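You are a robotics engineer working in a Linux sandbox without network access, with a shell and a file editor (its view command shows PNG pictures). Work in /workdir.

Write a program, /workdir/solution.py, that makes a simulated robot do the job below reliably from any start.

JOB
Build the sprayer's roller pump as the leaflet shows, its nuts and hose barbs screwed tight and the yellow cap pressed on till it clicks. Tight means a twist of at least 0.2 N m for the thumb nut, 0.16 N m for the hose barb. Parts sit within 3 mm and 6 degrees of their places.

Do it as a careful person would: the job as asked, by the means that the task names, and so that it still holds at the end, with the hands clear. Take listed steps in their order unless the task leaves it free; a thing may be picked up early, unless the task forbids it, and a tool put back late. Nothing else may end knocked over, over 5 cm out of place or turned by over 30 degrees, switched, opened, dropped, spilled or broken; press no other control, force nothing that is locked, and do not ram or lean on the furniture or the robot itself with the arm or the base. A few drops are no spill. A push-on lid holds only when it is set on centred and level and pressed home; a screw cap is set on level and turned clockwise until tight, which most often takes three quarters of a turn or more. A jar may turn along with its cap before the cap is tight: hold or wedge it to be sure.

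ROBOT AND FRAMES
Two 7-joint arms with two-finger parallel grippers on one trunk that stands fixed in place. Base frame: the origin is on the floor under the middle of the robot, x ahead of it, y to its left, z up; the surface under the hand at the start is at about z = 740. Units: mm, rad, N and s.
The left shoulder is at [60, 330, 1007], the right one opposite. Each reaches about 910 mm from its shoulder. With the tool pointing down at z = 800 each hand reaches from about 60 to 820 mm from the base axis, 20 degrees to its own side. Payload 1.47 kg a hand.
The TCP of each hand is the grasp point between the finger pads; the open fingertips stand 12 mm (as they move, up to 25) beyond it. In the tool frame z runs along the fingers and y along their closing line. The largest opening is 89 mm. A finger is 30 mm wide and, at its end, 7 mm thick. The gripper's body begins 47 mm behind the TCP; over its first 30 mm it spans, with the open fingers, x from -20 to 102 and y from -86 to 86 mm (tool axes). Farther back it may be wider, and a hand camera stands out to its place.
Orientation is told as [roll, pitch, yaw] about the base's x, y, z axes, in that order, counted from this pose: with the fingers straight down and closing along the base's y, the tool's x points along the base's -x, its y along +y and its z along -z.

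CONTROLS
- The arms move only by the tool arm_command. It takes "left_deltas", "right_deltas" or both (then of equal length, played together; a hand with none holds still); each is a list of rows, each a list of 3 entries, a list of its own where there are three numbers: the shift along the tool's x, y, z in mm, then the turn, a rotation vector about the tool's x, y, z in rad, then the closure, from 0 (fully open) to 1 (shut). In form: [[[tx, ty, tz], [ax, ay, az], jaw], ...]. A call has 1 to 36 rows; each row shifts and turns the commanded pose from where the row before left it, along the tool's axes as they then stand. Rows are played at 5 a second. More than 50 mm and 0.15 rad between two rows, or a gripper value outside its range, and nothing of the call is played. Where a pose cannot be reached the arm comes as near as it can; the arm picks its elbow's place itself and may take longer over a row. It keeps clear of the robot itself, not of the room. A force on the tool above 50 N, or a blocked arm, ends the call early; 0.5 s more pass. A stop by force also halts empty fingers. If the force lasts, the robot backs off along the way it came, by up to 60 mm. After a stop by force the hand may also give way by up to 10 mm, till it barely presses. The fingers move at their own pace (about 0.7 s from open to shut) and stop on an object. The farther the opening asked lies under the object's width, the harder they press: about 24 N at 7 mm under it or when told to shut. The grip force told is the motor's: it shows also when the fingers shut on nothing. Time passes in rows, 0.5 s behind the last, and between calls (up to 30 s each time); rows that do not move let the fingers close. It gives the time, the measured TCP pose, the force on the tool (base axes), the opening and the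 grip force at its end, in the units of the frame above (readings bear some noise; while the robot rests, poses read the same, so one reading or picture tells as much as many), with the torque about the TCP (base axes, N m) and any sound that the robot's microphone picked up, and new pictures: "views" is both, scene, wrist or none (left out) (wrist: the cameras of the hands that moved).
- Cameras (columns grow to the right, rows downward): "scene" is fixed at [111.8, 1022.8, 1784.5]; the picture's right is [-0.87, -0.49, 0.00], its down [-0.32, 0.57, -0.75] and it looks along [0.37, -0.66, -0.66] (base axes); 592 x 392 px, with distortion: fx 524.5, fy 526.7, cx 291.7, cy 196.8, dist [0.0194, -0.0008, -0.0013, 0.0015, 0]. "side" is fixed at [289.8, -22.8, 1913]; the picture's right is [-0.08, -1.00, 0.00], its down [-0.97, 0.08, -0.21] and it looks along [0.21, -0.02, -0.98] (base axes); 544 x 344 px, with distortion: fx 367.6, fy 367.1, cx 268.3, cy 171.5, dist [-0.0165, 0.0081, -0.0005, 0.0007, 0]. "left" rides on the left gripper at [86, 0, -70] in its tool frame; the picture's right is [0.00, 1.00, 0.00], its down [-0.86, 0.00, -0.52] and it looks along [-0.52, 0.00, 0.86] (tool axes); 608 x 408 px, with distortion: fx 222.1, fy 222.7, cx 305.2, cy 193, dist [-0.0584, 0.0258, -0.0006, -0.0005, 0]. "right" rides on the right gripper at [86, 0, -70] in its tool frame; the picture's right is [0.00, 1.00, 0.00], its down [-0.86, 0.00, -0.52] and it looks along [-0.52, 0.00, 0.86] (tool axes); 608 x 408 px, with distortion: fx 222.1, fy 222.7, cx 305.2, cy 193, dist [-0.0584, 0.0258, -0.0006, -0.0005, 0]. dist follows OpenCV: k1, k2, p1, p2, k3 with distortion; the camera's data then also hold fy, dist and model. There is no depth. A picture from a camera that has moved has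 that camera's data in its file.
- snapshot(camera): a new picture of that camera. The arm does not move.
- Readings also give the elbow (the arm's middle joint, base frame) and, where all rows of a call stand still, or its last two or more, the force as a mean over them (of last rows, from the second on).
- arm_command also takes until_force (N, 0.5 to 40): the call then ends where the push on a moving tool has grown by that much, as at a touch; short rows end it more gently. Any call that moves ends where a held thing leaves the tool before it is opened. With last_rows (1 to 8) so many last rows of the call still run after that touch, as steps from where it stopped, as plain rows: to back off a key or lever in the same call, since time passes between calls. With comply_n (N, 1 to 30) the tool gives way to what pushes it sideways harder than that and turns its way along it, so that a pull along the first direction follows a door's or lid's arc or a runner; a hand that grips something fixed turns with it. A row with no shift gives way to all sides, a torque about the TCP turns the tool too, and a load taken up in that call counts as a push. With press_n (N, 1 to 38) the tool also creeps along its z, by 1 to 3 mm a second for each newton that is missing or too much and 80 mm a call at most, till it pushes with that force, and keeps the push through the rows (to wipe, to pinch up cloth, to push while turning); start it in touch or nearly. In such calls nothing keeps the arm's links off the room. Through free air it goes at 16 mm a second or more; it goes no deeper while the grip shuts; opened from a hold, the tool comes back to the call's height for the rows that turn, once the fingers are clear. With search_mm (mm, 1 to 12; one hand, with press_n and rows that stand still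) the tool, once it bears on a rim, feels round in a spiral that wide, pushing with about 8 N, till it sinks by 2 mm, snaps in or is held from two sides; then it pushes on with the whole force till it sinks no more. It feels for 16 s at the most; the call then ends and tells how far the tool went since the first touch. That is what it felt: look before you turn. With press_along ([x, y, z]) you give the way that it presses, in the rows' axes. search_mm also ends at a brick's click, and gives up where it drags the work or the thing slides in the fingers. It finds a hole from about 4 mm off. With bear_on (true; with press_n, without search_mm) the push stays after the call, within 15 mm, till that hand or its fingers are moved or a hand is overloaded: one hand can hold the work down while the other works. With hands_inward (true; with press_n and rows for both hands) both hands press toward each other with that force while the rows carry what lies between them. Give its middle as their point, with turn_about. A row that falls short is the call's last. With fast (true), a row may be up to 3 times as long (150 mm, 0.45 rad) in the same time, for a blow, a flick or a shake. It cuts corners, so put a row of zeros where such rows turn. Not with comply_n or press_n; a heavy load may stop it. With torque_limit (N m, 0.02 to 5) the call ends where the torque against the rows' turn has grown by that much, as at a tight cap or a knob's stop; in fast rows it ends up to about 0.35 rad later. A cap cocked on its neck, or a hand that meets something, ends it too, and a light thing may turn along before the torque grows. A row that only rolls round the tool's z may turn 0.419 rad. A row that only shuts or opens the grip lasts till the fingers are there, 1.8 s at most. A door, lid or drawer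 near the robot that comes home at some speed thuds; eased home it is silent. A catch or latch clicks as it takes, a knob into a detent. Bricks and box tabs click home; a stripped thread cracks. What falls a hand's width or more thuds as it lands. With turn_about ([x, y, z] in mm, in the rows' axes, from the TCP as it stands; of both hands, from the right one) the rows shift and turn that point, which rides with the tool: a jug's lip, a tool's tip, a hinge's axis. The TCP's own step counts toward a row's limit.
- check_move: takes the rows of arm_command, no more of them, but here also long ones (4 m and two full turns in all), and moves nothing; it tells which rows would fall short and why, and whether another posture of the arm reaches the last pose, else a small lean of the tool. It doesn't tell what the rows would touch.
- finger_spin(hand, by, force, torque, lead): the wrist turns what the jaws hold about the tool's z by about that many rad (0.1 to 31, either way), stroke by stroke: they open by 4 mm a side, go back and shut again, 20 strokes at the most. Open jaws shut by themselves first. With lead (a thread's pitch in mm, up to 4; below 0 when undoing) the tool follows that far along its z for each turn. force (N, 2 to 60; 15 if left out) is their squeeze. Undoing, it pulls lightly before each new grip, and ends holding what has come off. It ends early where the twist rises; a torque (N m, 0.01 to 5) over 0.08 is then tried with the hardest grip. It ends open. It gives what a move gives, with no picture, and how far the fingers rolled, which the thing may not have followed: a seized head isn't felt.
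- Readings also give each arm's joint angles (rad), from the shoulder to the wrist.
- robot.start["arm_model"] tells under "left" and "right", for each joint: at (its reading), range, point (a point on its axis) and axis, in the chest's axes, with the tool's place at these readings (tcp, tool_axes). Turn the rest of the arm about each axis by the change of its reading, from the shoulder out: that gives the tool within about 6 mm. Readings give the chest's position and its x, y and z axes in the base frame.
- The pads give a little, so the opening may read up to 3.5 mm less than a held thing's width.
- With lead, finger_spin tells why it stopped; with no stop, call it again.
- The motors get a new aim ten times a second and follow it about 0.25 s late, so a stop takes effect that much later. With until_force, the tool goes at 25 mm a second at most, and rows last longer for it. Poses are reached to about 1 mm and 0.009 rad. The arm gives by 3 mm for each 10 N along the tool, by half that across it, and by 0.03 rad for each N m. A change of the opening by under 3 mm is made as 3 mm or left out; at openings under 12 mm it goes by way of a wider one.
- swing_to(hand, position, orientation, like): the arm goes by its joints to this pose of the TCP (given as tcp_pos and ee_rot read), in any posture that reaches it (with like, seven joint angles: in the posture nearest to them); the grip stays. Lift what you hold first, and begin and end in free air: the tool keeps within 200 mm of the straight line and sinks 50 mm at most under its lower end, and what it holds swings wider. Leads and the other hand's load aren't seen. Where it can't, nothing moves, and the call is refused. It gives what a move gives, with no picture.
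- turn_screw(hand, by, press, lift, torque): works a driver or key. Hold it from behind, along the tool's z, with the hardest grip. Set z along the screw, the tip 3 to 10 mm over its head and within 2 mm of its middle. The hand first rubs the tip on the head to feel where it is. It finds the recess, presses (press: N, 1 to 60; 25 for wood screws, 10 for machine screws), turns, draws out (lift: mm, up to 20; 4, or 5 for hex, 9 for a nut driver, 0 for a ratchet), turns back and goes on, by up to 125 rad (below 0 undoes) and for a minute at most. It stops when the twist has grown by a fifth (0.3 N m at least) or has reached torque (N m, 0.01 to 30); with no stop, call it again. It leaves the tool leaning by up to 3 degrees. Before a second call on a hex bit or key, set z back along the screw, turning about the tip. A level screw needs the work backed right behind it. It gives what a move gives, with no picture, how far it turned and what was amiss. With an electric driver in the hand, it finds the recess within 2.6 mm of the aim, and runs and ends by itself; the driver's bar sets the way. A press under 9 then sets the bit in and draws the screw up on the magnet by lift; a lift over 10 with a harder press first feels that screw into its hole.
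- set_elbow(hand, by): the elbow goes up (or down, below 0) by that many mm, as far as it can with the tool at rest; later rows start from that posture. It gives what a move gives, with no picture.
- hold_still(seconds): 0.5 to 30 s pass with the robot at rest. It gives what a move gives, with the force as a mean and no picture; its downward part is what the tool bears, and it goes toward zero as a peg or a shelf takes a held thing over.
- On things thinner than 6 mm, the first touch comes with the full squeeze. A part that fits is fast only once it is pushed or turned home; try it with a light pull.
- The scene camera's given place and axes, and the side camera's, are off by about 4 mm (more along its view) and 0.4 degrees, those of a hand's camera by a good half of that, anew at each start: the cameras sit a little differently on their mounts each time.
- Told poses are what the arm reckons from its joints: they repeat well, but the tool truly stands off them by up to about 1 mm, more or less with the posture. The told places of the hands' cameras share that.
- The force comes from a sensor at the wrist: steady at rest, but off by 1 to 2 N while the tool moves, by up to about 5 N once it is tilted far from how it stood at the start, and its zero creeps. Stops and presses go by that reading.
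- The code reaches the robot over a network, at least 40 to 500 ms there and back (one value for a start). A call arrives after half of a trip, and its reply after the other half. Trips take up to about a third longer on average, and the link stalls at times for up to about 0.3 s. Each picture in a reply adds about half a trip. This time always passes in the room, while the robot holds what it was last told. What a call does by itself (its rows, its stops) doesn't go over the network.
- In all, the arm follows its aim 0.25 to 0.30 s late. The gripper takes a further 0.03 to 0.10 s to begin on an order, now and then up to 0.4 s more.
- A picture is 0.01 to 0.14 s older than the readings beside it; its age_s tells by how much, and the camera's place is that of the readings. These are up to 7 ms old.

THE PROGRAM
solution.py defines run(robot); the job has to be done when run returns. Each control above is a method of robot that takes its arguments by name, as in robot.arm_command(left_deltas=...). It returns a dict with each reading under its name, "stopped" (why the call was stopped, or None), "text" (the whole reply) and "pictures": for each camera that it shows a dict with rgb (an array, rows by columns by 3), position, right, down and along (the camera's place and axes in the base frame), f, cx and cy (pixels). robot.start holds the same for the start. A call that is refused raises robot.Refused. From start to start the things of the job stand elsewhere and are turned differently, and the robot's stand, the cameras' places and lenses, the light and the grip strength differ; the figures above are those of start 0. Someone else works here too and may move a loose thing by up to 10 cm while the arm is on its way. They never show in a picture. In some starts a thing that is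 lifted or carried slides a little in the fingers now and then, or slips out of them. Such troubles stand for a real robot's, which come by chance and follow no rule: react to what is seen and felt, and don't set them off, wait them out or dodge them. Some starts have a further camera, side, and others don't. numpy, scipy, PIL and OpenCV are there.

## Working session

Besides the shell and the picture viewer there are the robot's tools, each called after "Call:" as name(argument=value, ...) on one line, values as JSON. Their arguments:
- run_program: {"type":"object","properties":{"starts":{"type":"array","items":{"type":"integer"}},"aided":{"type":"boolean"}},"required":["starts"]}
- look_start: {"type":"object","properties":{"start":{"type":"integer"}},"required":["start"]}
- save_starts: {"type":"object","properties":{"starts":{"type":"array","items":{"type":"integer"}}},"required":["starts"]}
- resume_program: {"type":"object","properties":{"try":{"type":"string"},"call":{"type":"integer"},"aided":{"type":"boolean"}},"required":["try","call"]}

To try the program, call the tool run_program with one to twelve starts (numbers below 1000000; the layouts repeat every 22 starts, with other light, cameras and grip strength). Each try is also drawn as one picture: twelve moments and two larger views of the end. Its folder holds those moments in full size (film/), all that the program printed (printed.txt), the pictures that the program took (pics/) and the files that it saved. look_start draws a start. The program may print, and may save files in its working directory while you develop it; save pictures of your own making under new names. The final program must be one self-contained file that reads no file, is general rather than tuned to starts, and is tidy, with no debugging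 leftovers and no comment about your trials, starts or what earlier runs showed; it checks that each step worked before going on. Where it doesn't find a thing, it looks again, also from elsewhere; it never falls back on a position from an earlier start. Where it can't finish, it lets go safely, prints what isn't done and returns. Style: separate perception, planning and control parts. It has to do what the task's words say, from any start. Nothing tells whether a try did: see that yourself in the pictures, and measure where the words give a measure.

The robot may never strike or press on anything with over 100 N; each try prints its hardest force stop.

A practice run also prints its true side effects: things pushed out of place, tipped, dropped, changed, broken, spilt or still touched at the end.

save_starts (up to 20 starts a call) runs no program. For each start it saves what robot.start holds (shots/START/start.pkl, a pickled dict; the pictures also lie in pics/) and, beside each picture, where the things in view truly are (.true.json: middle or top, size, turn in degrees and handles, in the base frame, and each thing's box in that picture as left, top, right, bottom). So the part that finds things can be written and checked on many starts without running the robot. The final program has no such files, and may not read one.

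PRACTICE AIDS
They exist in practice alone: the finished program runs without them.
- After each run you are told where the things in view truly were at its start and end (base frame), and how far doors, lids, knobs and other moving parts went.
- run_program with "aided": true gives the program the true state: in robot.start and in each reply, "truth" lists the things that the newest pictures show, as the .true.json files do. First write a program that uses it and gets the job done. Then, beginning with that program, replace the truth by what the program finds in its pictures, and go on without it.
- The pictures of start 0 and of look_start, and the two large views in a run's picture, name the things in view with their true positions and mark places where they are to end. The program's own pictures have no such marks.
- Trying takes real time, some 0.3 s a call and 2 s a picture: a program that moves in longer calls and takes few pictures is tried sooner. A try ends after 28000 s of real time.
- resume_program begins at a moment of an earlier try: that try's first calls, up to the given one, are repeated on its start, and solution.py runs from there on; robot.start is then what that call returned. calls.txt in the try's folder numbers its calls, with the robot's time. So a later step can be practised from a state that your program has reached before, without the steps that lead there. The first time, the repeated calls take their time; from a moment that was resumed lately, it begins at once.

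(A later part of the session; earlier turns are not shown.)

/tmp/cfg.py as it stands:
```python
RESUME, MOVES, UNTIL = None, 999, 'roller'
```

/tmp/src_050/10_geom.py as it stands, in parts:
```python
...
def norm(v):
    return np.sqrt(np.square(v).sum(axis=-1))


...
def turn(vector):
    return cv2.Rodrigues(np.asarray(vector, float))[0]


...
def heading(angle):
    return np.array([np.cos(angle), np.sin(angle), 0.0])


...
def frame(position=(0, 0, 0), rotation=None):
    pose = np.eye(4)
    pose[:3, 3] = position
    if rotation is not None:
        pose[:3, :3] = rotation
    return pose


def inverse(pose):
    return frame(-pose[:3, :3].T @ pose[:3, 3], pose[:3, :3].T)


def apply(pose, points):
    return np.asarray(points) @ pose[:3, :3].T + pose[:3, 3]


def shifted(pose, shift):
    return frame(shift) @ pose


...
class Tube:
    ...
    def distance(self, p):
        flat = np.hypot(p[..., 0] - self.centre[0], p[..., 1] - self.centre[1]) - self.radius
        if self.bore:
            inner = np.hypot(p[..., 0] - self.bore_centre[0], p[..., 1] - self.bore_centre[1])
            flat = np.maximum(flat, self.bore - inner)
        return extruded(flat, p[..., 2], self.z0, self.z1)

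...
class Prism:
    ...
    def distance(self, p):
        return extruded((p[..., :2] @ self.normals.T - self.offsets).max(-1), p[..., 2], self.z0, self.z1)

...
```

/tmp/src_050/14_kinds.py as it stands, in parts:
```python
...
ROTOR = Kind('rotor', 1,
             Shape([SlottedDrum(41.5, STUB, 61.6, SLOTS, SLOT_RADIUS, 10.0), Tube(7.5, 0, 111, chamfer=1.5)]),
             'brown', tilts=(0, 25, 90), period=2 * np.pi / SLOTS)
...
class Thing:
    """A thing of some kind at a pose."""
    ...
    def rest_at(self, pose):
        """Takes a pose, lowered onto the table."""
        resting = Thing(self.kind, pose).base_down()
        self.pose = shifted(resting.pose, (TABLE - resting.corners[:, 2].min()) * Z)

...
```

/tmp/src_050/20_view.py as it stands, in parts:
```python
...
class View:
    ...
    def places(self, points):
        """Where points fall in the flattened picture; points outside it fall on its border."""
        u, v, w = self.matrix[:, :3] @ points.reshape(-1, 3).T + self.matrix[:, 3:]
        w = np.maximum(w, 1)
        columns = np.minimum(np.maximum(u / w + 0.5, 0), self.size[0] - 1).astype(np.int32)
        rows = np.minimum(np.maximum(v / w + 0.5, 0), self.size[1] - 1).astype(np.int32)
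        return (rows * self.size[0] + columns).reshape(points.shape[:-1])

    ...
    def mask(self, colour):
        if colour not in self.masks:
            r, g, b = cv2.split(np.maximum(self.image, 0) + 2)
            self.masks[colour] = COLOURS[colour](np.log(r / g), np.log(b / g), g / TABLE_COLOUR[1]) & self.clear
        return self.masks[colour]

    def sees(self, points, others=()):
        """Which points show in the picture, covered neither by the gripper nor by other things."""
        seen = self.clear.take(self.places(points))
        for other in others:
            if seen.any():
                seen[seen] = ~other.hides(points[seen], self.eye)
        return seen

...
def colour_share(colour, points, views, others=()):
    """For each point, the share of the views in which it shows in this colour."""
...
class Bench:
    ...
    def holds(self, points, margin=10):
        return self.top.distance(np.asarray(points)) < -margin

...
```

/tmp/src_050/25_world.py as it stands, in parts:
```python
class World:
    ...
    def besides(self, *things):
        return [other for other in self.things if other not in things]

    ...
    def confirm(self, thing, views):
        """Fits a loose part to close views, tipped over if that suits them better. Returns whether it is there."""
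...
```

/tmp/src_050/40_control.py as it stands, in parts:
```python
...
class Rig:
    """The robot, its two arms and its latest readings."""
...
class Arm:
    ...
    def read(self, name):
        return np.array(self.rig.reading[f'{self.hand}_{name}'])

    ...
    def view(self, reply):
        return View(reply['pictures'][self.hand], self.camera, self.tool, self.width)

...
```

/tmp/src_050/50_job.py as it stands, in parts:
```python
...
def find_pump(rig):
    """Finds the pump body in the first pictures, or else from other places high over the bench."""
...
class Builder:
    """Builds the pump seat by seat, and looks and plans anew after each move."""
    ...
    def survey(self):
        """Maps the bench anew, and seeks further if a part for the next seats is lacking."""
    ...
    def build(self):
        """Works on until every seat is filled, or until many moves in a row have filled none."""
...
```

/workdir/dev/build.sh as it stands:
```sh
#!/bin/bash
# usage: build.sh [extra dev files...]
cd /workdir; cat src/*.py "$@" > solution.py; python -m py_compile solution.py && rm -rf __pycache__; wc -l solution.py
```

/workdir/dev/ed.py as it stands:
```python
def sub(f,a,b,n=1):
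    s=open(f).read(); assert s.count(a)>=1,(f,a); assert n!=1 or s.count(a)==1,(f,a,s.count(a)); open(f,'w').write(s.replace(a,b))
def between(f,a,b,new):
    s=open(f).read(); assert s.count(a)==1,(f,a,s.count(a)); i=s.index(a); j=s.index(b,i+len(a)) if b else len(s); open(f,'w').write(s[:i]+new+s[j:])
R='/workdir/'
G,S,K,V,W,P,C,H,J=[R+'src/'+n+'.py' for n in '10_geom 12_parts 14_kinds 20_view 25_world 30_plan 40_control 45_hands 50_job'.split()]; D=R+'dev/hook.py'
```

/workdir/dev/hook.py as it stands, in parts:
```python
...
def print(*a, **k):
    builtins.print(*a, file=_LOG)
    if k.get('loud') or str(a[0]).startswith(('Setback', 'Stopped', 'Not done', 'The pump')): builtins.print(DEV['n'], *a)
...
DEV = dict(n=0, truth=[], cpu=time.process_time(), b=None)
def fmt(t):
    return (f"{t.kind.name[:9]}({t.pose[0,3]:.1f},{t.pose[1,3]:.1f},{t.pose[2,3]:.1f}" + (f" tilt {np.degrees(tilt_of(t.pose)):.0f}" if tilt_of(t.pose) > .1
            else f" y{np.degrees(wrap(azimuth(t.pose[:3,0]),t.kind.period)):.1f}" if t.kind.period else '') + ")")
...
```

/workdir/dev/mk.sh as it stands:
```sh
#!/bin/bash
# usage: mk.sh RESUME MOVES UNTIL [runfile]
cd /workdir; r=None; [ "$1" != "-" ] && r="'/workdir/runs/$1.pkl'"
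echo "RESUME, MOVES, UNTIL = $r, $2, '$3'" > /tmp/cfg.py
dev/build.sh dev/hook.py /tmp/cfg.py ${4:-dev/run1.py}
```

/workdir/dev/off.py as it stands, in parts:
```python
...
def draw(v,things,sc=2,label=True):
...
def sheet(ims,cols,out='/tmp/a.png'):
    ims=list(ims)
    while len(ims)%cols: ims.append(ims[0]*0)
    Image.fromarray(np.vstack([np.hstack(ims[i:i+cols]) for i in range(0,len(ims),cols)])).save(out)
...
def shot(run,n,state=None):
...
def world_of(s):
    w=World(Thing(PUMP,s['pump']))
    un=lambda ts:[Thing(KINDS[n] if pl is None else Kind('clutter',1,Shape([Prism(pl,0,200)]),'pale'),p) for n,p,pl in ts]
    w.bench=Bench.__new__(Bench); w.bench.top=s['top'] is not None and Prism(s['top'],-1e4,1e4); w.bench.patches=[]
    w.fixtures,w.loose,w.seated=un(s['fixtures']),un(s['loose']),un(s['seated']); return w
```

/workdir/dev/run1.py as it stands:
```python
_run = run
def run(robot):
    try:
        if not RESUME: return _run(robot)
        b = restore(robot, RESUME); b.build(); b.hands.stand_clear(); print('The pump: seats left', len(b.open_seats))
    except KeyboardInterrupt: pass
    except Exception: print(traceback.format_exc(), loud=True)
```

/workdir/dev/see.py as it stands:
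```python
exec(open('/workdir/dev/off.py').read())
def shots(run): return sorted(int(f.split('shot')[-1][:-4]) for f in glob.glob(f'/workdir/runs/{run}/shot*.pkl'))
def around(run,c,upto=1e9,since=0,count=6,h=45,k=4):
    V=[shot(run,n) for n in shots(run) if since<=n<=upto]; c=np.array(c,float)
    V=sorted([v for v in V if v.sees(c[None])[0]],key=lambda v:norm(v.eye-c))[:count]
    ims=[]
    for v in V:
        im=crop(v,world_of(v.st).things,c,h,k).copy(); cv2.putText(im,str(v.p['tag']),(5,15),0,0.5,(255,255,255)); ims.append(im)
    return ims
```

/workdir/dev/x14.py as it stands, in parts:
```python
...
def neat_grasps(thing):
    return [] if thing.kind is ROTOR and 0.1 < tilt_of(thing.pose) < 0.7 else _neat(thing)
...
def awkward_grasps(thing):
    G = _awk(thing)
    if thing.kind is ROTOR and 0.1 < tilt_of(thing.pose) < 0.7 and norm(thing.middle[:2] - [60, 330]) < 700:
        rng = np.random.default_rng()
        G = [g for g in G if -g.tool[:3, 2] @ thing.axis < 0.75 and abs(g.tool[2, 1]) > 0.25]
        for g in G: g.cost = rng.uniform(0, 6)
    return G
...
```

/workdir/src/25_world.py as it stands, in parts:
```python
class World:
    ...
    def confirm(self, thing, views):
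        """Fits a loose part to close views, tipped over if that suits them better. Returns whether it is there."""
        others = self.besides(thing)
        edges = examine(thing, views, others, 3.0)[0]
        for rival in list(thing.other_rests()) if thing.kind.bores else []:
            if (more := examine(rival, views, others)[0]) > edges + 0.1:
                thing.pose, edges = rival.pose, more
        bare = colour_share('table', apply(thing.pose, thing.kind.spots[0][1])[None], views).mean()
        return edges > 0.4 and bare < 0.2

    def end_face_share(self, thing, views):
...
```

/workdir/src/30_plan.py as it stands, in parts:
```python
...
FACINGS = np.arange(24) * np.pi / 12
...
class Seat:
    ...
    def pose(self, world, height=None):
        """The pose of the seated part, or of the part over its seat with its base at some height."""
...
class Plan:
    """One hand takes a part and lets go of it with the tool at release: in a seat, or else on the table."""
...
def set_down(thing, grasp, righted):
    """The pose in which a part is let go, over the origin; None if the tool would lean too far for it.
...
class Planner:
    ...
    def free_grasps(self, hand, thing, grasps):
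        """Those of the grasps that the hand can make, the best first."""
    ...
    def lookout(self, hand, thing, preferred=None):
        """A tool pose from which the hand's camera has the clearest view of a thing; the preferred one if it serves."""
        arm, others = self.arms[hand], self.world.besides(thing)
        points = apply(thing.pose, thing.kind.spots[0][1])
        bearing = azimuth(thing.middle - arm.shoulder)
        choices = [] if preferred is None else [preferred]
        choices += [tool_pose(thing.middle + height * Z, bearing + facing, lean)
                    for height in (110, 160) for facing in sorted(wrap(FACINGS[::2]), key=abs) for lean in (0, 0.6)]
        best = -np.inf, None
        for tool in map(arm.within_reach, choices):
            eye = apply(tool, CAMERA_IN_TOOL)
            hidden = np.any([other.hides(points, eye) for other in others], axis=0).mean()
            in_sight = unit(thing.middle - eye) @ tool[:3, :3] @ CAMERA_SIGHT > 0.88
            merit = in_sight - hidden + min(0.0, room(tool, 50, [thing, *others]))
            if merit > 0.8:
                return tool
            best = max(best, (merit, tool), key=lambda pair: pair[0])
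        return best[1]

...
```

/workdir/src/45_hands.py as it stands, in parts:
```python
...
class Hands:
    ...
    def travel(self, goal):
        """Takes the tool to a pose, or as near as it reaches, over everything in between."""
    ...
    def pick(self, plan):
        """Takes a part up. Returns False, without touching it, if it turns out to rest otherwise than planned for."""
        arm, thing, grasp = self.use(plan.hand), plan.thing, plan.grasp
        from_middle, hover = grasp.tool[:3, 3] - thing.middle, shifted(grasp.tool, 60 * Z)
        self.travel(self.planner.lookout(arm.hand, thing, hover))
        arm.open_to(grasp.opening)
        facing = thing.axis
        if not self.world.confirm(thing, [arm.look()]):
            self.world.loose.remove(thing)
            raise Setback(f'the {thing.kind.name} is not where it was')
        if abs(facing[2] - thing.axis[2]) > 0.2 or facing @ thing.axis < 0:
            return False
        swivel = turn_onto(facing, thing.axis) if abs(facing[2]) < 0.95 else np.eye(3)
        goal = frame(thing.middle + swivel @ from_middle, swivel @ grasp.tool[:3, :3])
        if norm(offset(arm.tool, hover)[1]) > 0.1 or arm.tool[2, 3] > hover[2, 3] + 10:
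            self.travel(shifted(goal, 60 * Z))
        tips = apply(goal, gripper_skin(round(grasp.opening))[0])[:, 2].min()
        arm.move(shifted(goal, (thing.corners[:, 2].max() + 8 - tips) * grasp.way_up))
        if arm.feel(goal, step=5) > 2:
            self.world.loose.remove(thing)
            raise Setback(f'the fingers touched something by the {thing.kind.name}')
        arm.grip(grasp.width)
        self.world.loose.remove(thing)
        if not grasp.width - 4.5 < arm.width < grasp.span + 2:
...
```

```bash
cd /workdir; grep -h "# A\|# plan\|Setback" runs/051_start{355,362,3,5,10}/log.txt | cut -c1-170 | head -70; cat > /tmp/v.py <<'E'
exec(open('/workdir/dev/see.py').read())
ims=[]
for run,n in (('051_start355',46),('051_start355',94),('051_start362',50),('051_start3',46),('051_start5',46),('051_start10',50)):
    v=shot(run,n); w=world_of(v.st); ims.append(draw(v,[t for t in w.loose if t.kind is ROTOR],1,False))
sheet(ims,3)
E
python /tmp/v.py
```

```text
   # plan left rotor(420.2,270.1,741.8 tilt 25) lean 44 face 131 open 29/15 cost 6.1 -> [442.85 382.61 835.97]
   # A 46 rotor(420.2,269.4,742.1 tilt 25) 0.89 moved [ 0.49 -0.56  0.11] err [-0.05 -0.6   0.3 ] tilt 25 yaw -167.0
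Setback: the rotor is not where it was.
   # plan left rotor(419.8,270.5,741.3 tilt 25) lean 53 face 6 open 29/15 cost 6.7 -> [439.92 404.92 833.54]
   # A 94 rotor(419.6,270.5,741.5 tilt 25) 0.92 moved [-0.1   0.09  0.15] err [-0.83  0.3  -0.22] tilt 25 yaw -167.0
Setback: the rotor is not where it was.
   # plan left rotor(420.3,271.0,741.7 tilt 25) lean 38 face 136 open 29/15 cost 7.4 -> [431.54 374.21 838.34]
   # A 143 rotor(420.9,269.8,741.8 tilt 25) 0.88 moved [ 0.58 -0.98  0.03] err [ 0.17 -0.23  0.15] tilt 25 yaw -167.0
Setback: the rotor is not where it was.
   # plan left rotor(419.9,270.4,741.4 tilt 25) lean 25 face 108 open 29/15 cost 5.8 -> [420.58 373.5  838.34]
   # A 191 rotor(420.6,269.6,741.3 tilt 25) 0.85 moved [ 0.23 -0.94  0.04] err [-0.53 -0.77 -0.18] tilt 25 yaw -167.0
   # plan left rotor(425.1,390.1,740.0 y15.1) lean 0 face 15 open 29/15 cost 0.6 -> 0
   # A 206 rotor(425.5,392.9,740.1 y15.4) 0.85 moved [0.47 2.81 0.08] err [0.55 0.1  0.61] tilt 0 yaw 151.0
   # plan right rotor(466.4,207.3,742.2 tilt 25) lean 51 face 41 open 29/15 cost 5.9 -> [337.91 215.   838.34]
   # A 50 rotor(466.7,208.1,742.2 tilt 25) 0.79 moved [0.35 0.67 0.02] err [-0.44  0.21  0.45] tilt 25 yaw 135.0
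Setback: the rotor is not where it was.
   # plan left rotor(466.3,206.9,742.2 tilt 25) lean 31 face 104 open 29/15 cost 6.2 -> [364.66 198.27 835.97]
   # A 97 rotor(466.0,207.3,741.9 tilt 25) 0.81 moved [-0.02 -0.05  0.02] err [-0.86 -0.9   0.4 ] tilt 25 yaw 135.0
Setback: the rotor is not where it was.
   # plan right rotor(466.4,207.6,742.2 tilt 25) lean 43 face 115 open 29/15 cost 6.3 -> [372.99 201.2  830.7 ]
   # A 143 rotor(466.4,207.0,742.3 tilt 25) 0.76 moved [ 0.06 -0.42  0.04] err [-0.53 -0.52  0.48] tilt 25 yaw 135.0
Setback: the rotor is not where it was.
   # plan right rotor(466.2,207.6,741.7 tilt 25) lean 36 face 73 open 29/15 cost 7.5 -> [341.44 204.6  838.34]
   # A 192 rotor(466.5,207.6,741.7 tilt 25) 0.78 moved [0.65 0.24 0.05] err [-0.33 -0.03  0.04] tilt 25 yaw 135.0
   # plan right rotor(354.8,214.9,740.0 y-14.6) lean 0 face 60 open 29/15 cost 0.5 -> 0
   # A 205 rotor(356.5,215.6,740.1 y-15.3) 0.72 moved [1.67 0.72 0.06] err [-0.51  0.58  0.57] tilt 0 yaw 120.0
Setback: the right arm did not get there: stopped in row 5 (right hand): the held thing left the tool; the commanded pose is now the measured one.
   # plan left rotor(356.5,213.7,739.9 y-17.6) lean 0 face -15 open 29/15 cost 0.5 -> 0
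   # A 257 rotor(356.6,214.0,740.1 y-18.0) 0.79 moved [0.14 0.33 0.15] err [-0.35 -0.07 -0.41] tilt 0 yaw 117.0
   # plan left rotor(419.0,269.6,742.2 tilt 25) lean 38 face 120 open 29/15 cost 5.8 -> [442.85 382.61 835.97]
   # A 46 rotor(419.8,269.4,742.3 tilt 25) 0.86 moved [ 1.1  -0.31  0.08] err [-0.63 -0.91  0.61] tilt 25 yaw -167.0
Setback: the rotor is not where it was.
   # plan left rotor(419.0,269.4,741.6 tilt 25) lean 63 face -33 open 29/15 cost 6.0 -> [436.76 405.33 835.97]
   # A 94 rotor(419.8,270.1,741.4 tilt 24) 0.90 moved [0.56 0.3  0.01] err [-1.02 -0.48 -0.1 ] tilt 25 yaw -167.0
Setback: the rotor is not where it was.
   # plan left rotor(419.4,269.3,742.8 tilt 25) lean 43 face 26 open 29/15 cost 6.6 -> [414.45 408.27 833.54]
   # A 144 rotor(419.2,269.8,742.8 tilt 25) 0.87 moved [ 0.17  0.3  -0.  ] err [-1.48 -0.12  1.05] tilt 25 yaw -167.0
Setback: the rotor is not where it was.
   # plan left rotor(418.7,269.1,742.1 tilt 25) lean 22 face 96 open 29/15 cost 6.1 -> [433.54 375.2  838.34]
   # A 192 rotor(420.1,270.0,741.7 tilt 24) 0.86 moved [ 0.65  0.22 -0.04] err [-1.1  -0.78  0.38] tilt 25 yaw -167.0
   # plan left rotor(425.4,390.0,740.0 y-14.7) lean 0 face 15 open 29/15 cost 0.5 -> 0
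   # A 207 rotor(424.4,391.5,740.1 y-15.0) 0.83 moved [-0.92  1.61  0.1 ] err [-0.74 -0.72 -0.36] tilt 0 yaw -150.0
Setback: the left arm did not get there: stopped (left hand): the held thing left the tool; the commanded pose is now the measured one.
   # plan left rotor(438.1,311.0,782.1 tilt 90) lean -25 face -42 open 29/15 cost 7.1 -> [472.27 438.47 828.5 ]
   # A 263 rotor(438.0,311.8,782.4 tilt 90) 0.75 moved [-0.1   0.79  0.3 ] err [-0.95  0.38  0.19] tilt 90 yaw 48.0
   # plan left rotor(460.2,425.5,740.0 y-14.7) lean 0 face 15 open 29/15 cost 0.6 -> 0
   # A 278 rotor(460.6,425.0,740.0 y-15.4) 0.12 moved [ 0.47 -0.54 -0.  ] err [1.7  8.72 3.53] tilt 25 yaw 39.0
Setback: the rotor is not where it was.
   # plan left rotor(438.8,400.5,742.5 tilt 25) lean 37 face 9 open 29/15 cost 5.8 -> [437.84 441.73 833.54]
   # A 326 rotor(439.1,400.9,742.5 tilt 26) 0.88 moved [0.44 0.44 0.03] err [-1.08 -0.31  0.62] tilt 25 yaw 39.0
Setback: the rotor is not where it was.
   # plan left rotor(438.7,400.5,741.9 tilt 26) lean 45 face -42 open 29/15 cost 5.7 -> [422.77 441.94 838.34]
   # A 374 rotor(439.7,401.1,741.8 tilt 25) 0.92 moved [0.91 0.64 0.03] err [-0.65 -0.02 -0.05] tilt 25 yaw 39.0
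Setback: the rotor is not where it was.
   # plan left rotor(629.6,357.9,742.2 tilt 24) lean 36 face 41 open 29/15 cost 6.7 -> [441.73 415.34 835.97]
   # A 46 rotor(629.0,357.7,742.5 tilt 25) 0.85 moved [-0.06 -0.32  0.06] err [-0.6  -0.1   0.77] tilt 25 yaw 26.0
Setback: the rotor is not where it was.
   # plan left rotor(628.9,357.5,742.2 tilt 25) lean 41 face -59 open 29/15 cost 6.7 -> [436.76 440.33 835.97]
   # A 93 rotor(629.9,358.1,742.2 tilt 25) 0.83 moved [1.01 0.23 0.06] err [-0.07  0.35  0.69] tilt 25 yaw 26.0
Setback: the rotor is not where it was.
   # plan left rotor(629.6,357.6,742.4 tilt 25) lean 23 face -36 open 29/15 cost 7.9 -> [425.   442.09 838.34]
   # A 141 rotor(630.1,357.9,742.2 tilt 24) 0.78 moved [0.06 0.29 0.01] err [-0.34  0.12  0.87] tilt 25 yaw 26.0
   # plan left rotor(425.2,425.1,740.0 y-21.4) lean 0 face 15 open 29/15 cost 0.5 -> 0
   # A 156 rotor(425.6,423.9,740.0 y21.8) 0.17 moved [ 0.43 -1.18  0.01] err [-0.57  5.96 -0.47] tilt 0 yaw -20.0
Setback: the rotor is not where it was.
   # plan left rotor(425.8,418.9,740.2 y-19.9) lean 0 face -15 open 29/15 cost 0.6 -> 0
   # A 204 rotor(425.4,418.2,740.1 y-20.2) 0.80 moved [-0.3  -0.73 -0.09] err [-0.58  0.15 -0.38] tilt 0 yaw -20.0
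   # plan right rotor(467.2,207.1,741.7 tilt 25) lean 51 face 62 open 29/15 cost 6.1 -> [338.27 205.34 835.97]
   # A 50 rotor(467.2,207.0,741.8 tilt 25) 0.86 moved [0.19 0.23 0.08] err [ 0.08 -0.71  0.01] tilt 25 yaw 135.0
Setback: the rotor is not where it was.
```

View /tmp/a.png

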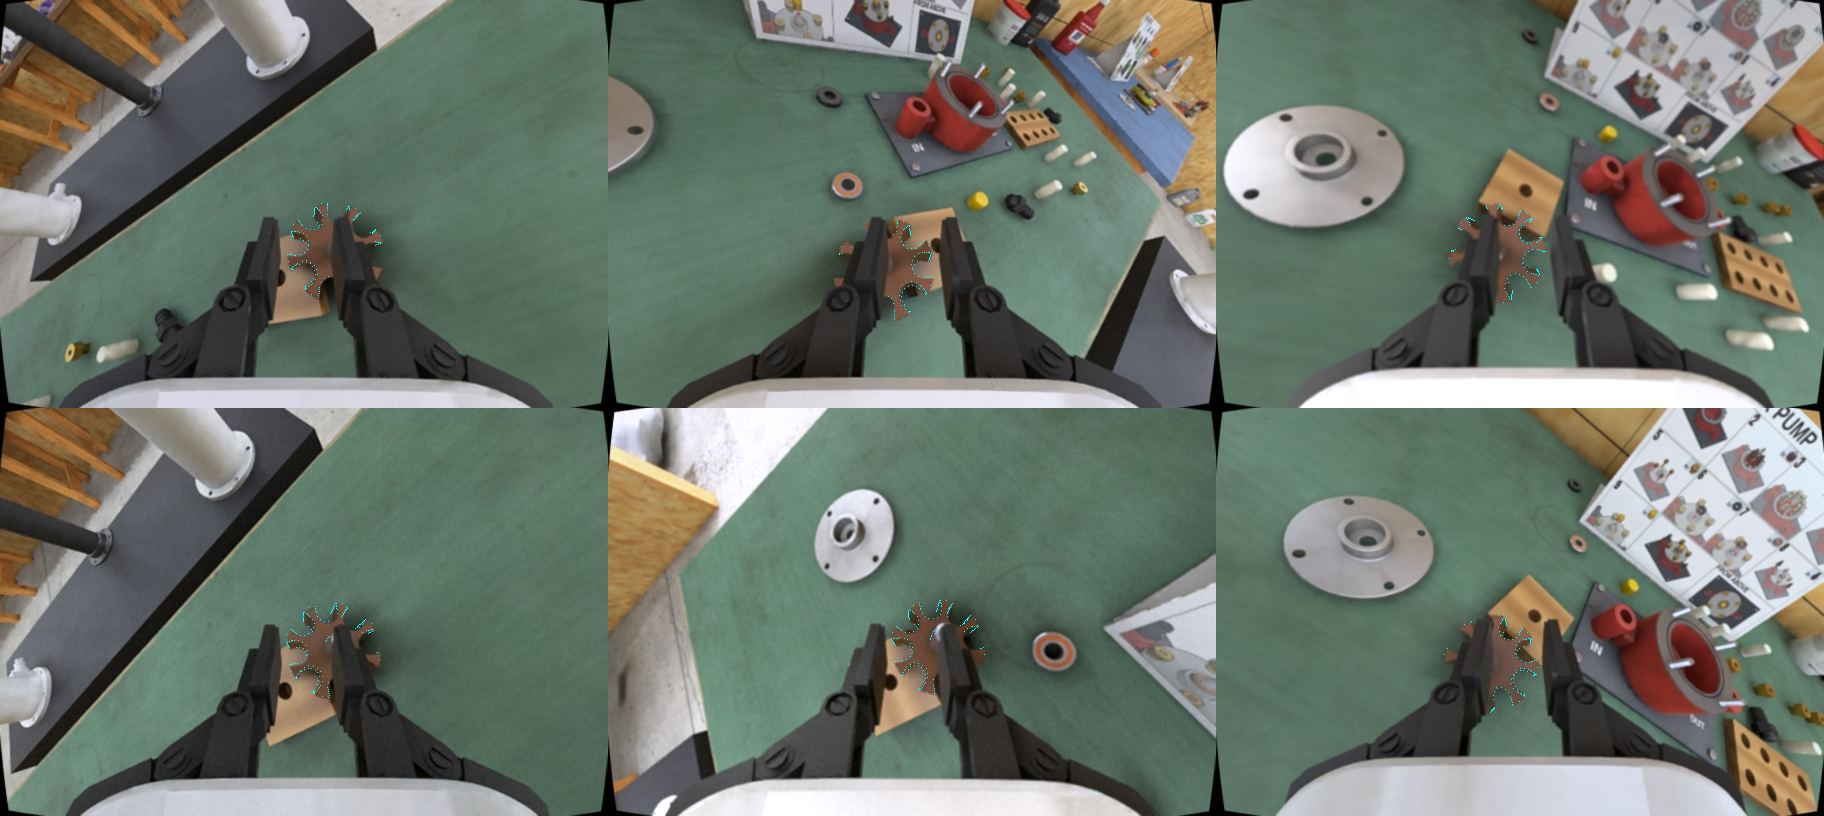

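```bash
cd /workdir; python - <<'E'
exec(open('/workdir/dev/ed.py').read())
sub(W,'''        bare = colour_share('table', apply(thing.pose, thing.kind.spots[0][1])[None], views).mean()
        return edges > 0.4 and bare < 0.2
''','''        points = apply(thing.pose, thing.kind.spots[0][1])
        bare = np.concatenate([view.mask('table').take(view.places(points[view.sees(points)])) for view in views])
        return edges > 0.4 and len(bare) > len(points) / 4 and bare.mean() < 0.2
''')
sub(H,"shifted(grasp.tool, 60 * Z)\n","shifted(grasp.tool, 60 * grasp.way_up)\n")
sub(H,"self.travel(shifted(goal, 60 * Z))","self.travel(shifted(goal, 60 * grasp.way_up))")
E
awk 'length>120' src/*.py
cat > /tmp/conf.py <<'E'
exec(open('/workdir/dev/see.py').read())
import re
old=new=n=0
for d in sorted(glob.glob('/workdir/runs/0[345]*')):
    run=d.split('/')[-1]
    if not glob.glob(d+'/shot*.pkl'): continue
    L=open(d+'/log.txt').read().split('\n')
    for i,l in enumerate(L):
        m=re.match(r'   # A (\d+) (\w+)[^(]*\(([-\d.]+),([-\d.]+),([-\d.]+).*?\) ([\d.]+) moved.*?(err \[.*\])?( tilt|$)',l)
        if not m: continue
        fail='is not where' in ' '.join(L[i+1:i+2])
        if not fail and hash(l)%8: continue
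        v=shot(run,int(m[1])); 
        if not v.p.get('st'): continue
        w=world_of(v.st); c=np.array([float(x) for x in m.group(3,4,5)])
        t=min(w.loose,key=lambda t:norm(t.pose[:3,3]-c)+100*(t.kind.name[:3]!=m[2][:3]))
        ok=w.confirm(t,[v]); n+=1
        if fail or not ok: print(run,m[1],m[2],m[6],m[7],'was',not fail,'now',ok)
print(n)
E
timeout 550 python /tmp/conf.py
```

```text
032_start101 45 rotor 0.02 err [-96.76 -39.25   2.36] was False now False
032_start149 67 end 0.06 err [48.48 -5.59 -0.35] was False now False
036_start160 486 roller 0.25 err [ 286.96 -493.58  -29.99] was False now False
036_start160 1269 seal 0.22 err [105.77  -4.52 -71.8 ] was False now False
036_start160 1625 bearing 0.28 err [-34.94 106.18 -70.73] was False now False
036_start163 1016 roller 0.20 err [-10.49  70.07 -22.05] was False now False
036_start163 1063 roller 0.07 err [ 296.27 -483.19  -29.98] was False now False
036_start165 609 roller 0.12 err [ 253.83 -503.34  -61.99] was False now False
040_start169 369 thumb 0.00 err [-56.82  18.57   0.87] was False now False
042_start320 419 roller 0.37 err [ 0.28 -4.38 -0.51] was False now False
042_start321 46 rotor 0.01 err [-98.97 -62.13   1.8 ] was False now False
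042_start324 1558 cap 0.07 None was False now False
042_start325 387 roller 0.17 err [ 1.22  7.24 -0.36] was False now False
043_start308 47 rotor 0.07 err [-7.77 34.78  2.42] was False now False
045_start308 824 thumb 0.23 err [ 6.96  0.6  -0.39] was False now False
045_start311 206 rotor 0.40 err [-1.6   0.23  0.08] was False now True
045_start311 256 rotor 0.63 err [-1.22 -0.59  0.82] was False now True
045_start311 362 rotor 0.72 err [-1.07  0.35  0.54] was False now True
045_start313 120 rotor 0.33 err [ 8.64 -3.54  2.49] was False now False
051_start10 50 rotor 0.86 err [ 0.08 -0.71  0.01] was False now True
051_start10 100 rotor 0.83 err [ 0.22 -0.52  0.06] was False now True
051_start3 46 rotor 0.86 err [-0.63 -0.91  0.61] was False now True
051_start3 94 rotor 0.90 err [-1.02 -0.48 -0.1 ] was False now True
051_start3 144 rotor 0.87 err [-1.48 -0.12  1.05] was False now True
051_start3 278 rotor 0.12 err [1.7  8.72 3.53] was False now False
051_start3 326 rotor 0.88 err [-1.08 -0.31  0.62] was False now True
051_start3 374 rotor 0.92 err [-0.65 -0.02 -0.05] was False now True
051_start320 46 rotor 0.79 err [ 0.4  -0.38 -0.11] was False now True
051_start320 91 rotor 0.80 err [ 0.4  -1.17  1.2 ] was False now True
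051_start355 46 rotor 0.89 err [-0.05 -0.6   0.3 ] was False now True
051_start355 94 rotor 0.92 err [-0.83  0.3  -0.22] was False now True
051_start355 143 rotor 0.88 err [ 0.17 -0.23  0.15] was False now True
051_start362 50 rotor 0.79 err [-0.44  0.21  0.45] was False now True
051_start362 97 rotor 0.81 err [-0.86 -0.9   0.4 ] was False now True
051_start362 143 rotor 0.76 err [-0.53 -0.52  0.48] was False now True
051_start5 46 rotor 0.85 err [-0.6  -0.1   0.77] was False now True
051_start5 93 rotor 0.83 err [-0.07  0.35  0.69] was False now True
051_start5 156 rotor 0.17 err [-0.57  5.96 -0.47] was False now False
239
```

```bash
cd /workdir; cat > dev/x15.py <<'E'
def run(robot):
    try:
        rig = Rig(robot); b = Builder(rig, find_pump(rig)); DEV['b'] = b; b.survey(); w = b.world; P = b.planner; rng = np.random.default_rng()
        t = next(t for t in w.loose if t.kind is ROTOR); done = False
        for _ in range(400):
            hand = rng.choice(['left', 'right']); sh = rig.arms[hand].kinematics.shoulder; way = rng.uniform(-0.5, 0.5)
            v = Thing(ROTOR, np.eye(4)); v.rest_at(frame((0, 0, 0), turn(Z * (way + rng.uniform(-1.7, 1.7))) @ turn(Y * np.radians(25))))
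            v.pose = shifted(v.pose, (sh + rng.uniform(780, 830) * heading(way) - v.middle) * [1, 1, 0])
            if min(o.distance(apply(v.pose, ROTOR.skin)).min() for o in w.besides(t)) < 15 or not w.bench.holds(v.middle, 60): continue
            if next(P.free_grasps(hand, v, neat_grasps(v)), None): continue
            g = next(P.free_grasps(hand, v, awkward_grasps(v)), None)
            if not g: continue
            G = [replace(g, tool=t.pose @ frame(rotation=turn(Z * s)) @ inverse(v.pose) @ g.tool) for s in FACINGS]
            f = next(P.free_grasps(hand, t, G), None)
            if not f: continue
            if b.hands.pick(Plan(hand, t, f, g.tool, 0)): b.hands.set_down(g.tool)
            print('Setback: no, put', fmt(v), v.axis); break
        b.map_stale = True; b.build()
    except KeyboardInterrupt: pass
    except Exception: print(traceback.format_exc(), loud=True)
E
dev/mk.sh - 999 roller dev/x15.py
```

```text
2476 solution.py
```

Call:
run_program(starts=[352,353,354,359,361,362], aided=true)

```text
start 352: the program ran to its end; ended at 290 s after 142 calls; force stops 0; side effects: none; picture: runs/052_start352/film.png
truly, at the start (base frame, mm): slotted rotor middle [764.0, 334.0, 795.0], turned -160.0 degrees; pump roller middle [766.0, -271.0, 762.0], turned 100.0 degrees; pump roller middle [391.0, 24.0, 762.0], turned 70.0 degrees; pump roller middle [747.0, -327.0, 762.0], turned 88.0 degrees; pump roller middle [728.0, -378.0, 762.0], turned 104.0 degrees; pump roller middle [503.0, -284.0, 749.0], turned -82.0 degrees; pump roller middle [750.0, 21.0, 762.0], turned -135.0 degrees; pump roller middle [461.0, -340.0, 762.0], turned 64.0 degrees; pump roller middle [407.0, -143.0, 762.0], turned -173.0 degrees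; end plate middle [582.0, 442.0, 752.0], turned -137.0 degrees; shaft seal middle [677.0, 303.0, 744.0], turned -121.0 degrees; pump bearing middle [664.0, 230.0, 745.0], turned -25.0 degrees; thumb nut middle [671.0, -230.0, 751.0], turned -23.0 degrees; thumb nut middle [608.0, -427.0, 751.0], turned 79.0 degrees; thumb nut middle [469.0, -132.0, 751.0], turned 97.0 degrees; thumb nut middle [837.0, -335.0, 751.0], turned -83.0 degrees
truly, at the end (base frame, mm): slotted rotor middle [601.0, 0.0, 808.0], turned 90.0 degrees; pump roller middle [766.0, -271.0, 762.0], turned 100.0 degrees; pump roller middle [391.0, 24.0, 762.0], turned 70.0 degrees; pump roller middle [747.0, -327.0, 762.0], turned 88.0 degrees; pump roller middle [728.0, -378.0, 762.0], turned 104.0 degrees; pump roller middle [503.0, -284.0, 749.0], turned -82.0 degrees; pump roller middle [750.0, 21.0, 762.0], turned -135.0 degrees; pump roller middle [461.0, -340.0, 762.0], turned 64.0 degrees; pump roller middle [407.0, -143.0, 762.0], turned -173.0 degrees; end plate middle [582.0, 442.0, 752.0], turned -137.0 degrees; shaft seal middle [677.0, 303.0, 744.0], turned -121.0 degrees; pump bearing middle [664.0, 230.0, 745.0], turned -25.0 degrees; thumb nut middle [671.0, -230.0, 751.0], turned -23.0 degrees; thumb nut middle [608.0, -427.0, 751.0], turned 79.0 degrees; thumb nut middle [469.0, -132.0, 751.0], turned 97.0 degrees; thumb nut middle [837.0, -335.0, 751.0], turned -83.0 degrees
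58 Setback: no, put rotor(846.2,322.6,743.2 tilt 25) [ 0.4  -0.12  0.91]

start 353: the program ran to its end; ended at 281 s after 143 calls; force stops 0; side effects: none; picture: runs/052_start353/film.png
truly, at the start (base frame, mm): slotted rotor middle [726.0, 123.0, 795.0], turned -98.0 degrees; pump roller middle [388.0, 45.0, 762.0], turned 23.0 degrees; pump roller middle [465.0, -301.0, 762.0], turned -54.0 degrees; pump roller middle [442.0, -37.0, 762.0], turned -46.0 degrees; pump roller middle [738.0, -176.0, 762.0], turned 15.0 degrees; pump roller middle [467.0, 5.0, 762.0], turned 58.0 degrees; pump roller middle [675.0, -223.0, 762.0], turned 102.0 degrees; pump roller middle [352.0, -16.0, 762.0], turned -25.0 degrees; pump roller middle [417.0, -151.0, 762.0], turned 38.0 degrees; end plate middle [613.0, 466.0, 752.0], turned 66.0 degrees; shaft seal middle [474.0, 114.0, 744.0], turned 65.0 degrees; pump bearing middle [721.0, 324.0, 745.0], turned 177.0 degrees; thumb nut middle [748.0, 265.0, 751.0], turned 43.0 degrees; thumb nut middle [422.0, -239.0, 751.0], turned 135.0 degrees; thumb nut middle [754.0, -7.0, 751.0], turned -147.0 degrees; thumb nut middle [684.0, -149.0, 751.0], turned -8.0 degrees
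truly, at the end (base frame, mm): slotted rotor middle [600.0, 100.0, 808.0], turned -135.0 degrees; pump roller middle [388.0, 45.0, 762.0], turned 23.0 degrees; pump roller middle [465.0, -301.0, 762.0], turned -54.0 degrees; pump roller middle [442.0, -37.0, 762.0], turned -46.0 degrees; pump roller middle [738.0, -176.0, 762.0], turned 15.0 degrees; pump roller middle [467.0, 5.0, 762.0], turned 58.0 degrees; pump roller middle [675.0, -223.0, 762.0], turned 102.0 degrees; pump roller middle [352.0, -16.0, 762.0], turned -25.0 degrees; pump roller middle [417.0, -151.0, 762.0], turned 38.0 degrees; end plate middle [613.0, 466.0, 752.0], turned 66.0 degrees; shaft seal middle [474.0, 114.0, 744.0], turned 65.0 degrees; pump bearing middle [721.0, 324.0, 745.0], turned 177.0 degrees; thumb nut middle [748.0, 265.0, 751.0], turned 43.0 degrees; thumb nut middle [422.0, -239.0, 751.0], turned 135.0 degrees; thumb nut middle [754.0, -7.0, 751.0], turned -147.0 degrees; thumb nut middle [684.0, -149.0, 751.0], turned -8.0 degrees
59 Setback: no, put rotor(857.7,401.0,743.2 tilt 25) [ 0.29 -0.3   0.91]

start 354: the program ran to its end; ended at 315 s after 139 calls; force stops 0; side effects: none; picture: runs/052_start354/film.png
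truly, at the start (base frame, mm): slotted rotor middle [700.0, 205.0, 795.0], turned -78.0 degrees; pump roller middle [483.0, 38.0, 762.0], turned 95.0 degrees; pump roller middle [426.0, -331.0, 762.0], turned -58.0 degrees; pump roller middle [771.0, -225.0, 762.0], turned -70.0 degrees; pump roller middle [764.0, -175.0, 762.0], turned 13.0 degrees; pump roller middle [817.0, -198.0, 762.0], turned -168.0 degrees; pump roller middle [719.0, -41.0, 762.0], turned 45.0 degrees; pump roller middle [501.0, -30.0, 762.0], turned 50.0 degrees; pump roller middle [672.0, -76.0, 762.0], turned 63.0 degrees; end plate middle [379.0, 414.0, 752.0], turned -157.0 degrees; shaft seal middle [685.0, 323.0, 744.0], turned -137.0 degrees; pump bearing middle [591.0, 449.0, 745.0], turned -114.0 degrees; thumb nut middle [421.0, 116.0, 751.0], turned -128.0 degrees; thumb nut middle [369.0, -94.0, 751.0], turned -160.0 degrees; thumb nut middle [600.0, -331.0, 751.0], turned -8.0 degrees; thumb nut middle [724.0, 83.0, 751.0], turned 140.0 degrees
truly, at the end (base frame, mm): slotted rotor middle [601.0, 100.0, 808.0], turned -180.0 degrees; pump roller middle [483.0, 38.0, 762.0], turned 95.0 degrees; pump roller middle [426.0, -331.0, 762.0], turned -58.0 degrees; pump roller middle [771.0, -225.0, 762.0], turned -70.0 degrees; pump roller middle [764.0, -175.0, 762.0], turned 13.0 degrees; pump roller middle [817.0, -198.0, 762.0], turned -168.0 degrees; pump roller middle [719.0, -41.0, 762.0], turned 45.0 degrees; pump roller middle [501.0, -30.0, 762.0], turned 50.0 degrees; pump roller middle [672.0, -76.0, 762.0], turned 63.0 degrees; end plate middle [379.0, 414.0, 752.0], turned -157.0 degrees; shaft seal middle [685.0, 323.0, 744.0], turned -137.0 degrees; pump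 bearing middle [591.0, 449.0, 745.0], turned -114.0 degrees; thumb nut middle [421.0, 116.0, 751.0], turned -128.0 degrees; thumb nut middle [369.0, -94.0, 751.0], turned -160.0 degrees; thumb nut middle [600.0, -331.0, 751.0], turned -8.0 degrees; thumb nut middle [724.0, 83.0, 751.0], turned 140.0 degrees
56 Setback: no, put rotor(776.1,644.4,743.2 tilt 25) [-0.13  0.4   0.91]

start 359: the program ran to its end; ended at 282 s after 141 calls; force stops 0; side effects: none; picture: runs/052_start359/film.png
truly, at the start (base frame, mm): slotted rotor middle [700.0, -99.0, 795.0], turned -80.0 degrees; pump roller middle [696.0, -416.0, 762.0], turned -122.0 degrees; pump roller middle [401.0, 4.0, 762.0], turned 105.0 degrees; pump roller middle [676.0, -312.0, 762.0], turned 6.0 degrees; pump roller middle [708.0, -203.0, 762.0], turned 124.0 degrees; pump roller middle [556.0, -400.0, 762.0], turned -68.0 degrees; pump roller middle [645.0, -182.0, 762.0], turned 160.0 degrees; pump roller middle [800.0, -302.0, 762.0], turned -13.0 degrees; pump roller middle [358.0, -232.0, 762.0], turned 28.0 degrees; end plate middle [728.0, 309.0, 752.0], turned -15.0 degrees; shaft seal middle [466.0, 363.0, 744.0], turned 129.0 degrees; pump bearing middle [446.0, 261.0, 745.0], turned -66.0 degrees; thumb nut middle [489.0, -46.0, 751.0], turned 170.0 degrees; thumb nut middle [688.0, -261.0, 751.0], turned 55.0 degrees; thumb nut middle [737.0, -285.0, 751.0], turned -5.0 degrees; thumb nut middle [782.0, -346.0, 751.0], turned -90.0 degrees
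truly, at the end (base frame, mm): slotted rotor middle [600.0, -1.0, 808.0], turned -45.0 degrees; pump roller middle [696.0, -416.0, 762.0], turned -122.0 degrees; pump roller middle [401.0, 4.0, 762.0], turned 105.0 degrees; pump roller middle [676.0, -312.0, 762.0], turned 6.0 degrees; pump roller middle [708.0, -203.0, 762.0], turned 124.0 degrees; pump roller middle [556.0, -400.0, 762.0], turned -68.0 degrees; pump roller middle [645.0, -182.0, 762.0], turned 160.0 degrees; pump roller middle [800.0, -302.0, 762.0], turned -13.0 degrees; pump roller middle [358.0, -232.0, 762.0], turned 28.0 degrees; end plate middle [728.0, 309.0, 752.0], turned -15.0 degrees; shaft seal middle [466.0, 363.0, 744.0], turned 129.0 degrees; pump bearing middle [446.0, 261.0, 745.0], turned -66.0 degrees; thumb nut middle [489.0, -46.0, 751.0], turned 170.0 degrees; thumb nut middle [688.0, -261.0, 751.0], turned 55.0 degrees; thumb nut middle [737.0, -285.0, 751.0], turned -5.0 degrees; thumb nut middle [782.0, -346.0, 751.0], turned -90.0 degrees
57 Setback: no, put rotor(827.9,280.0,743.2 tilt 25) [0.38 0.19 0.91]

start 361: the program ran to its end; ended at 375 s after 182 calls; force stops 0; side effects: none; picture: runs/052_start361/film.png
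truly, at the start (base frame, mm): slotted rotor middle [674.0, 255.0, 795.0], turned 180.0 degrees; pump roller middle [478.0, -190.0, 762.0], turned -93.0 degrees; pump roller middle [481.0, 228.0, 762.0], turned 28.0 degrees; pump roller middle [759.0, 135.0, 762.0], turned -112.0 degrees; pump roller middle [668.0, -237.0, 762.0], turned 6.0 degrees; pump roller middle [541.0, -284.0, 762.0], turned 137.0 degrees; pump roller middle [766.0, -253.0, 762.0], turned -154.0 degrees; pump roller middle [612.0, -376.0, 762.0], turned -101.0 degrees; pump roller middle [751.0, 55.0, 762.0], turned 87.0 degrees; end plate middle [588.0, 565.0, 752.0], turned -36.0 degrees; shaft seal middle [431.0, 368.0, 744.0], turned 40.0 degrees; pump bearing middle [781.0, 387.0, 745.0], turned -39.0 degrees; thumb nut middle [672.0, -83.0, 751.0], turned 7.0 degrees; thumb nut middle [472.0, 21.0, 751.0], turned -168.0 degrees; thumb nut middle [383.0, 22.0, 751.0], turned -94.0 degrees; thumb nut middle [692.0, -35.0, 751.0], turned -162.0 degrees
truly, at the end (base frame, mm): slotted rotor middle [600.0, 100.0, 808.0], turned -90.0 degrees; pump roller middle [478.0, -190.0, 762.0], turned -93.0 degrees; pump roller middle [481.0, 228.0, 762.0], turned 28.0 degrees; pump roller middle [759.0, 135.0, 762.0], turned -112.0 degrees; pump roller middle [668.0, -237.0, 762.0], turned 6.0 degrees; pump roller middle [541.0, -284.0, 762.0], turned 137.0 degrees; pump roller middle [766.0, -253.0, 762.0], turned -154.0 degrees; pump roller middle [612.0, -376.0, 762.0], turned -101.0 degrees; pump roller middle [751.0, 55.0, 762.0], turned 87.0 degrees; end plate middle [588.0, 565.0, 752.0], turned -36.0 degrees; shaft seal middle [431.0, 368.0, 744.0], turned 40.0 degrees; pump bearing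 middle [781.0, 387.0, 745.0], turned -39.0 degrees; thumb nut middle [672.0, -83.0, 751.0], turned 7.0 degrees; thumb nut middle [472.0, 21.0, 751.0], turned -168.0 degrees; thumb nut middle [383.0, 22.0, 751.0], turned -94.0 degrees; thumb nut middle [692.0, -35.0, 751.0], turned -162.0 degrees
59 Setback: no, put rotor(835.5,-462.1,743.2 tilt 25) [0.25 0.34 0.91]

start 362: the program ran to its end; ended at 389 s after 186 calls; force stops 0; side effects: none; picture: runs/052_start362/film.png
truly, at the start (base frame, mm): slotted rotor middle [450.0, 224.0, 792.0], turned 135.0 degrees; pump roller middle [484.0, -70.0, 762.0], turned 21.0 degrees; pump roller middle [481.0, -265.0, 762.0], turned 146.0 degrees; pump roller middle [466.0, 93.0, 762.0], turned 22.0 degrees; pump roller middle [757.0, -130.0, 762.0], turned -173.0 degrees; pump roller middle [794.0, -252.0, 762.0], turned 72.0 degrees; pump roller middle [641.0, -328.0, 762.0], turned 149.0 degrees; pump roller middle [761.0, -77.0, 762.0], turned 83.0 degrees; pump roller middle [443.0, -161.0, 762.0], turned -103.0 degrees; end plate middle [497.0, 403.0, 752.0], turned -73.0 degrees; shaft seal middle [891.0, 258.0, 744.0], turned 123.0 degrees; pump bearing middle [727.0, 191.0, 745.0], turned 43.0 degrees; thumb nut middle [750.0, -441.0, 751.0], turned -116.0 degrees; thumb nut middle [717.0, -275.0, 751.0], turned 83.0 degrees; thumb nut middle [739.0, -386.0, 751.0], turned 21.0 degrees; thumb nut middle [713.0, -181.0, 751.0], turned 164.0 degrees
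truly, at the end (base frame, mm): slotted rotor middle [601.0, 0.0, 808.0], turned -45.0 degrees; pump roller middle [484.0, -70.0, 762.0], turned 21.0 degrees; pump roller middle [481.0, -265.0, 762.0], turned 146.0 degrees; pump roller middle [466.0, 93.0, 762.0], turned 22.0 degrees; pump roller middle [757.0, -130.0, 762.0], turned -173.0 degrees; pump roller middle [794.0, -252.0, 762.0], turned 72.0 degrees; pump roller middle [641.0, -328.0, 762.0], turned 149.0 degrees; pump roller middle [761.0, -77.0, 762.0], turned 83.0 degrees; pump roller middle [443.0, -161.0, 762.0], turned -103.0 degrees; end plate middle [497.0, 403.0, 752.0], turned -73.0 degrees; shaft seal middle [891.0, 258.0, 744.0], turned 123.0 degrees; pump bearing middle [727.0, 191.0, 745.0], turned 43.0 degrees; thumb nut middle [750.0, -441.0, 751.0], turned -116.0 degrees; thumb nut middle [717.0, -275.0, 751.0], turned 83.0 degrees; thumb nut middle [739.0, -386.0, 751.0], turned 21.0 degrees; thumb nut middle [713.0, -181.0, 751.0], turned 164.0 degrees
61 Setback: no, put rotor(816.0,-538.3,743.2 tilt 25) [0.42 0.05 0.91]
```

```bash
cd /workdir; cp -r src /tmp/src_053; dev/build.sh; awk 'length>120' solution.py; grep -c "pickle\|DEV\|open(" solution.py; cp solution.py /tmp/final_C.py
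```

```text
2353 solution.py
0
```

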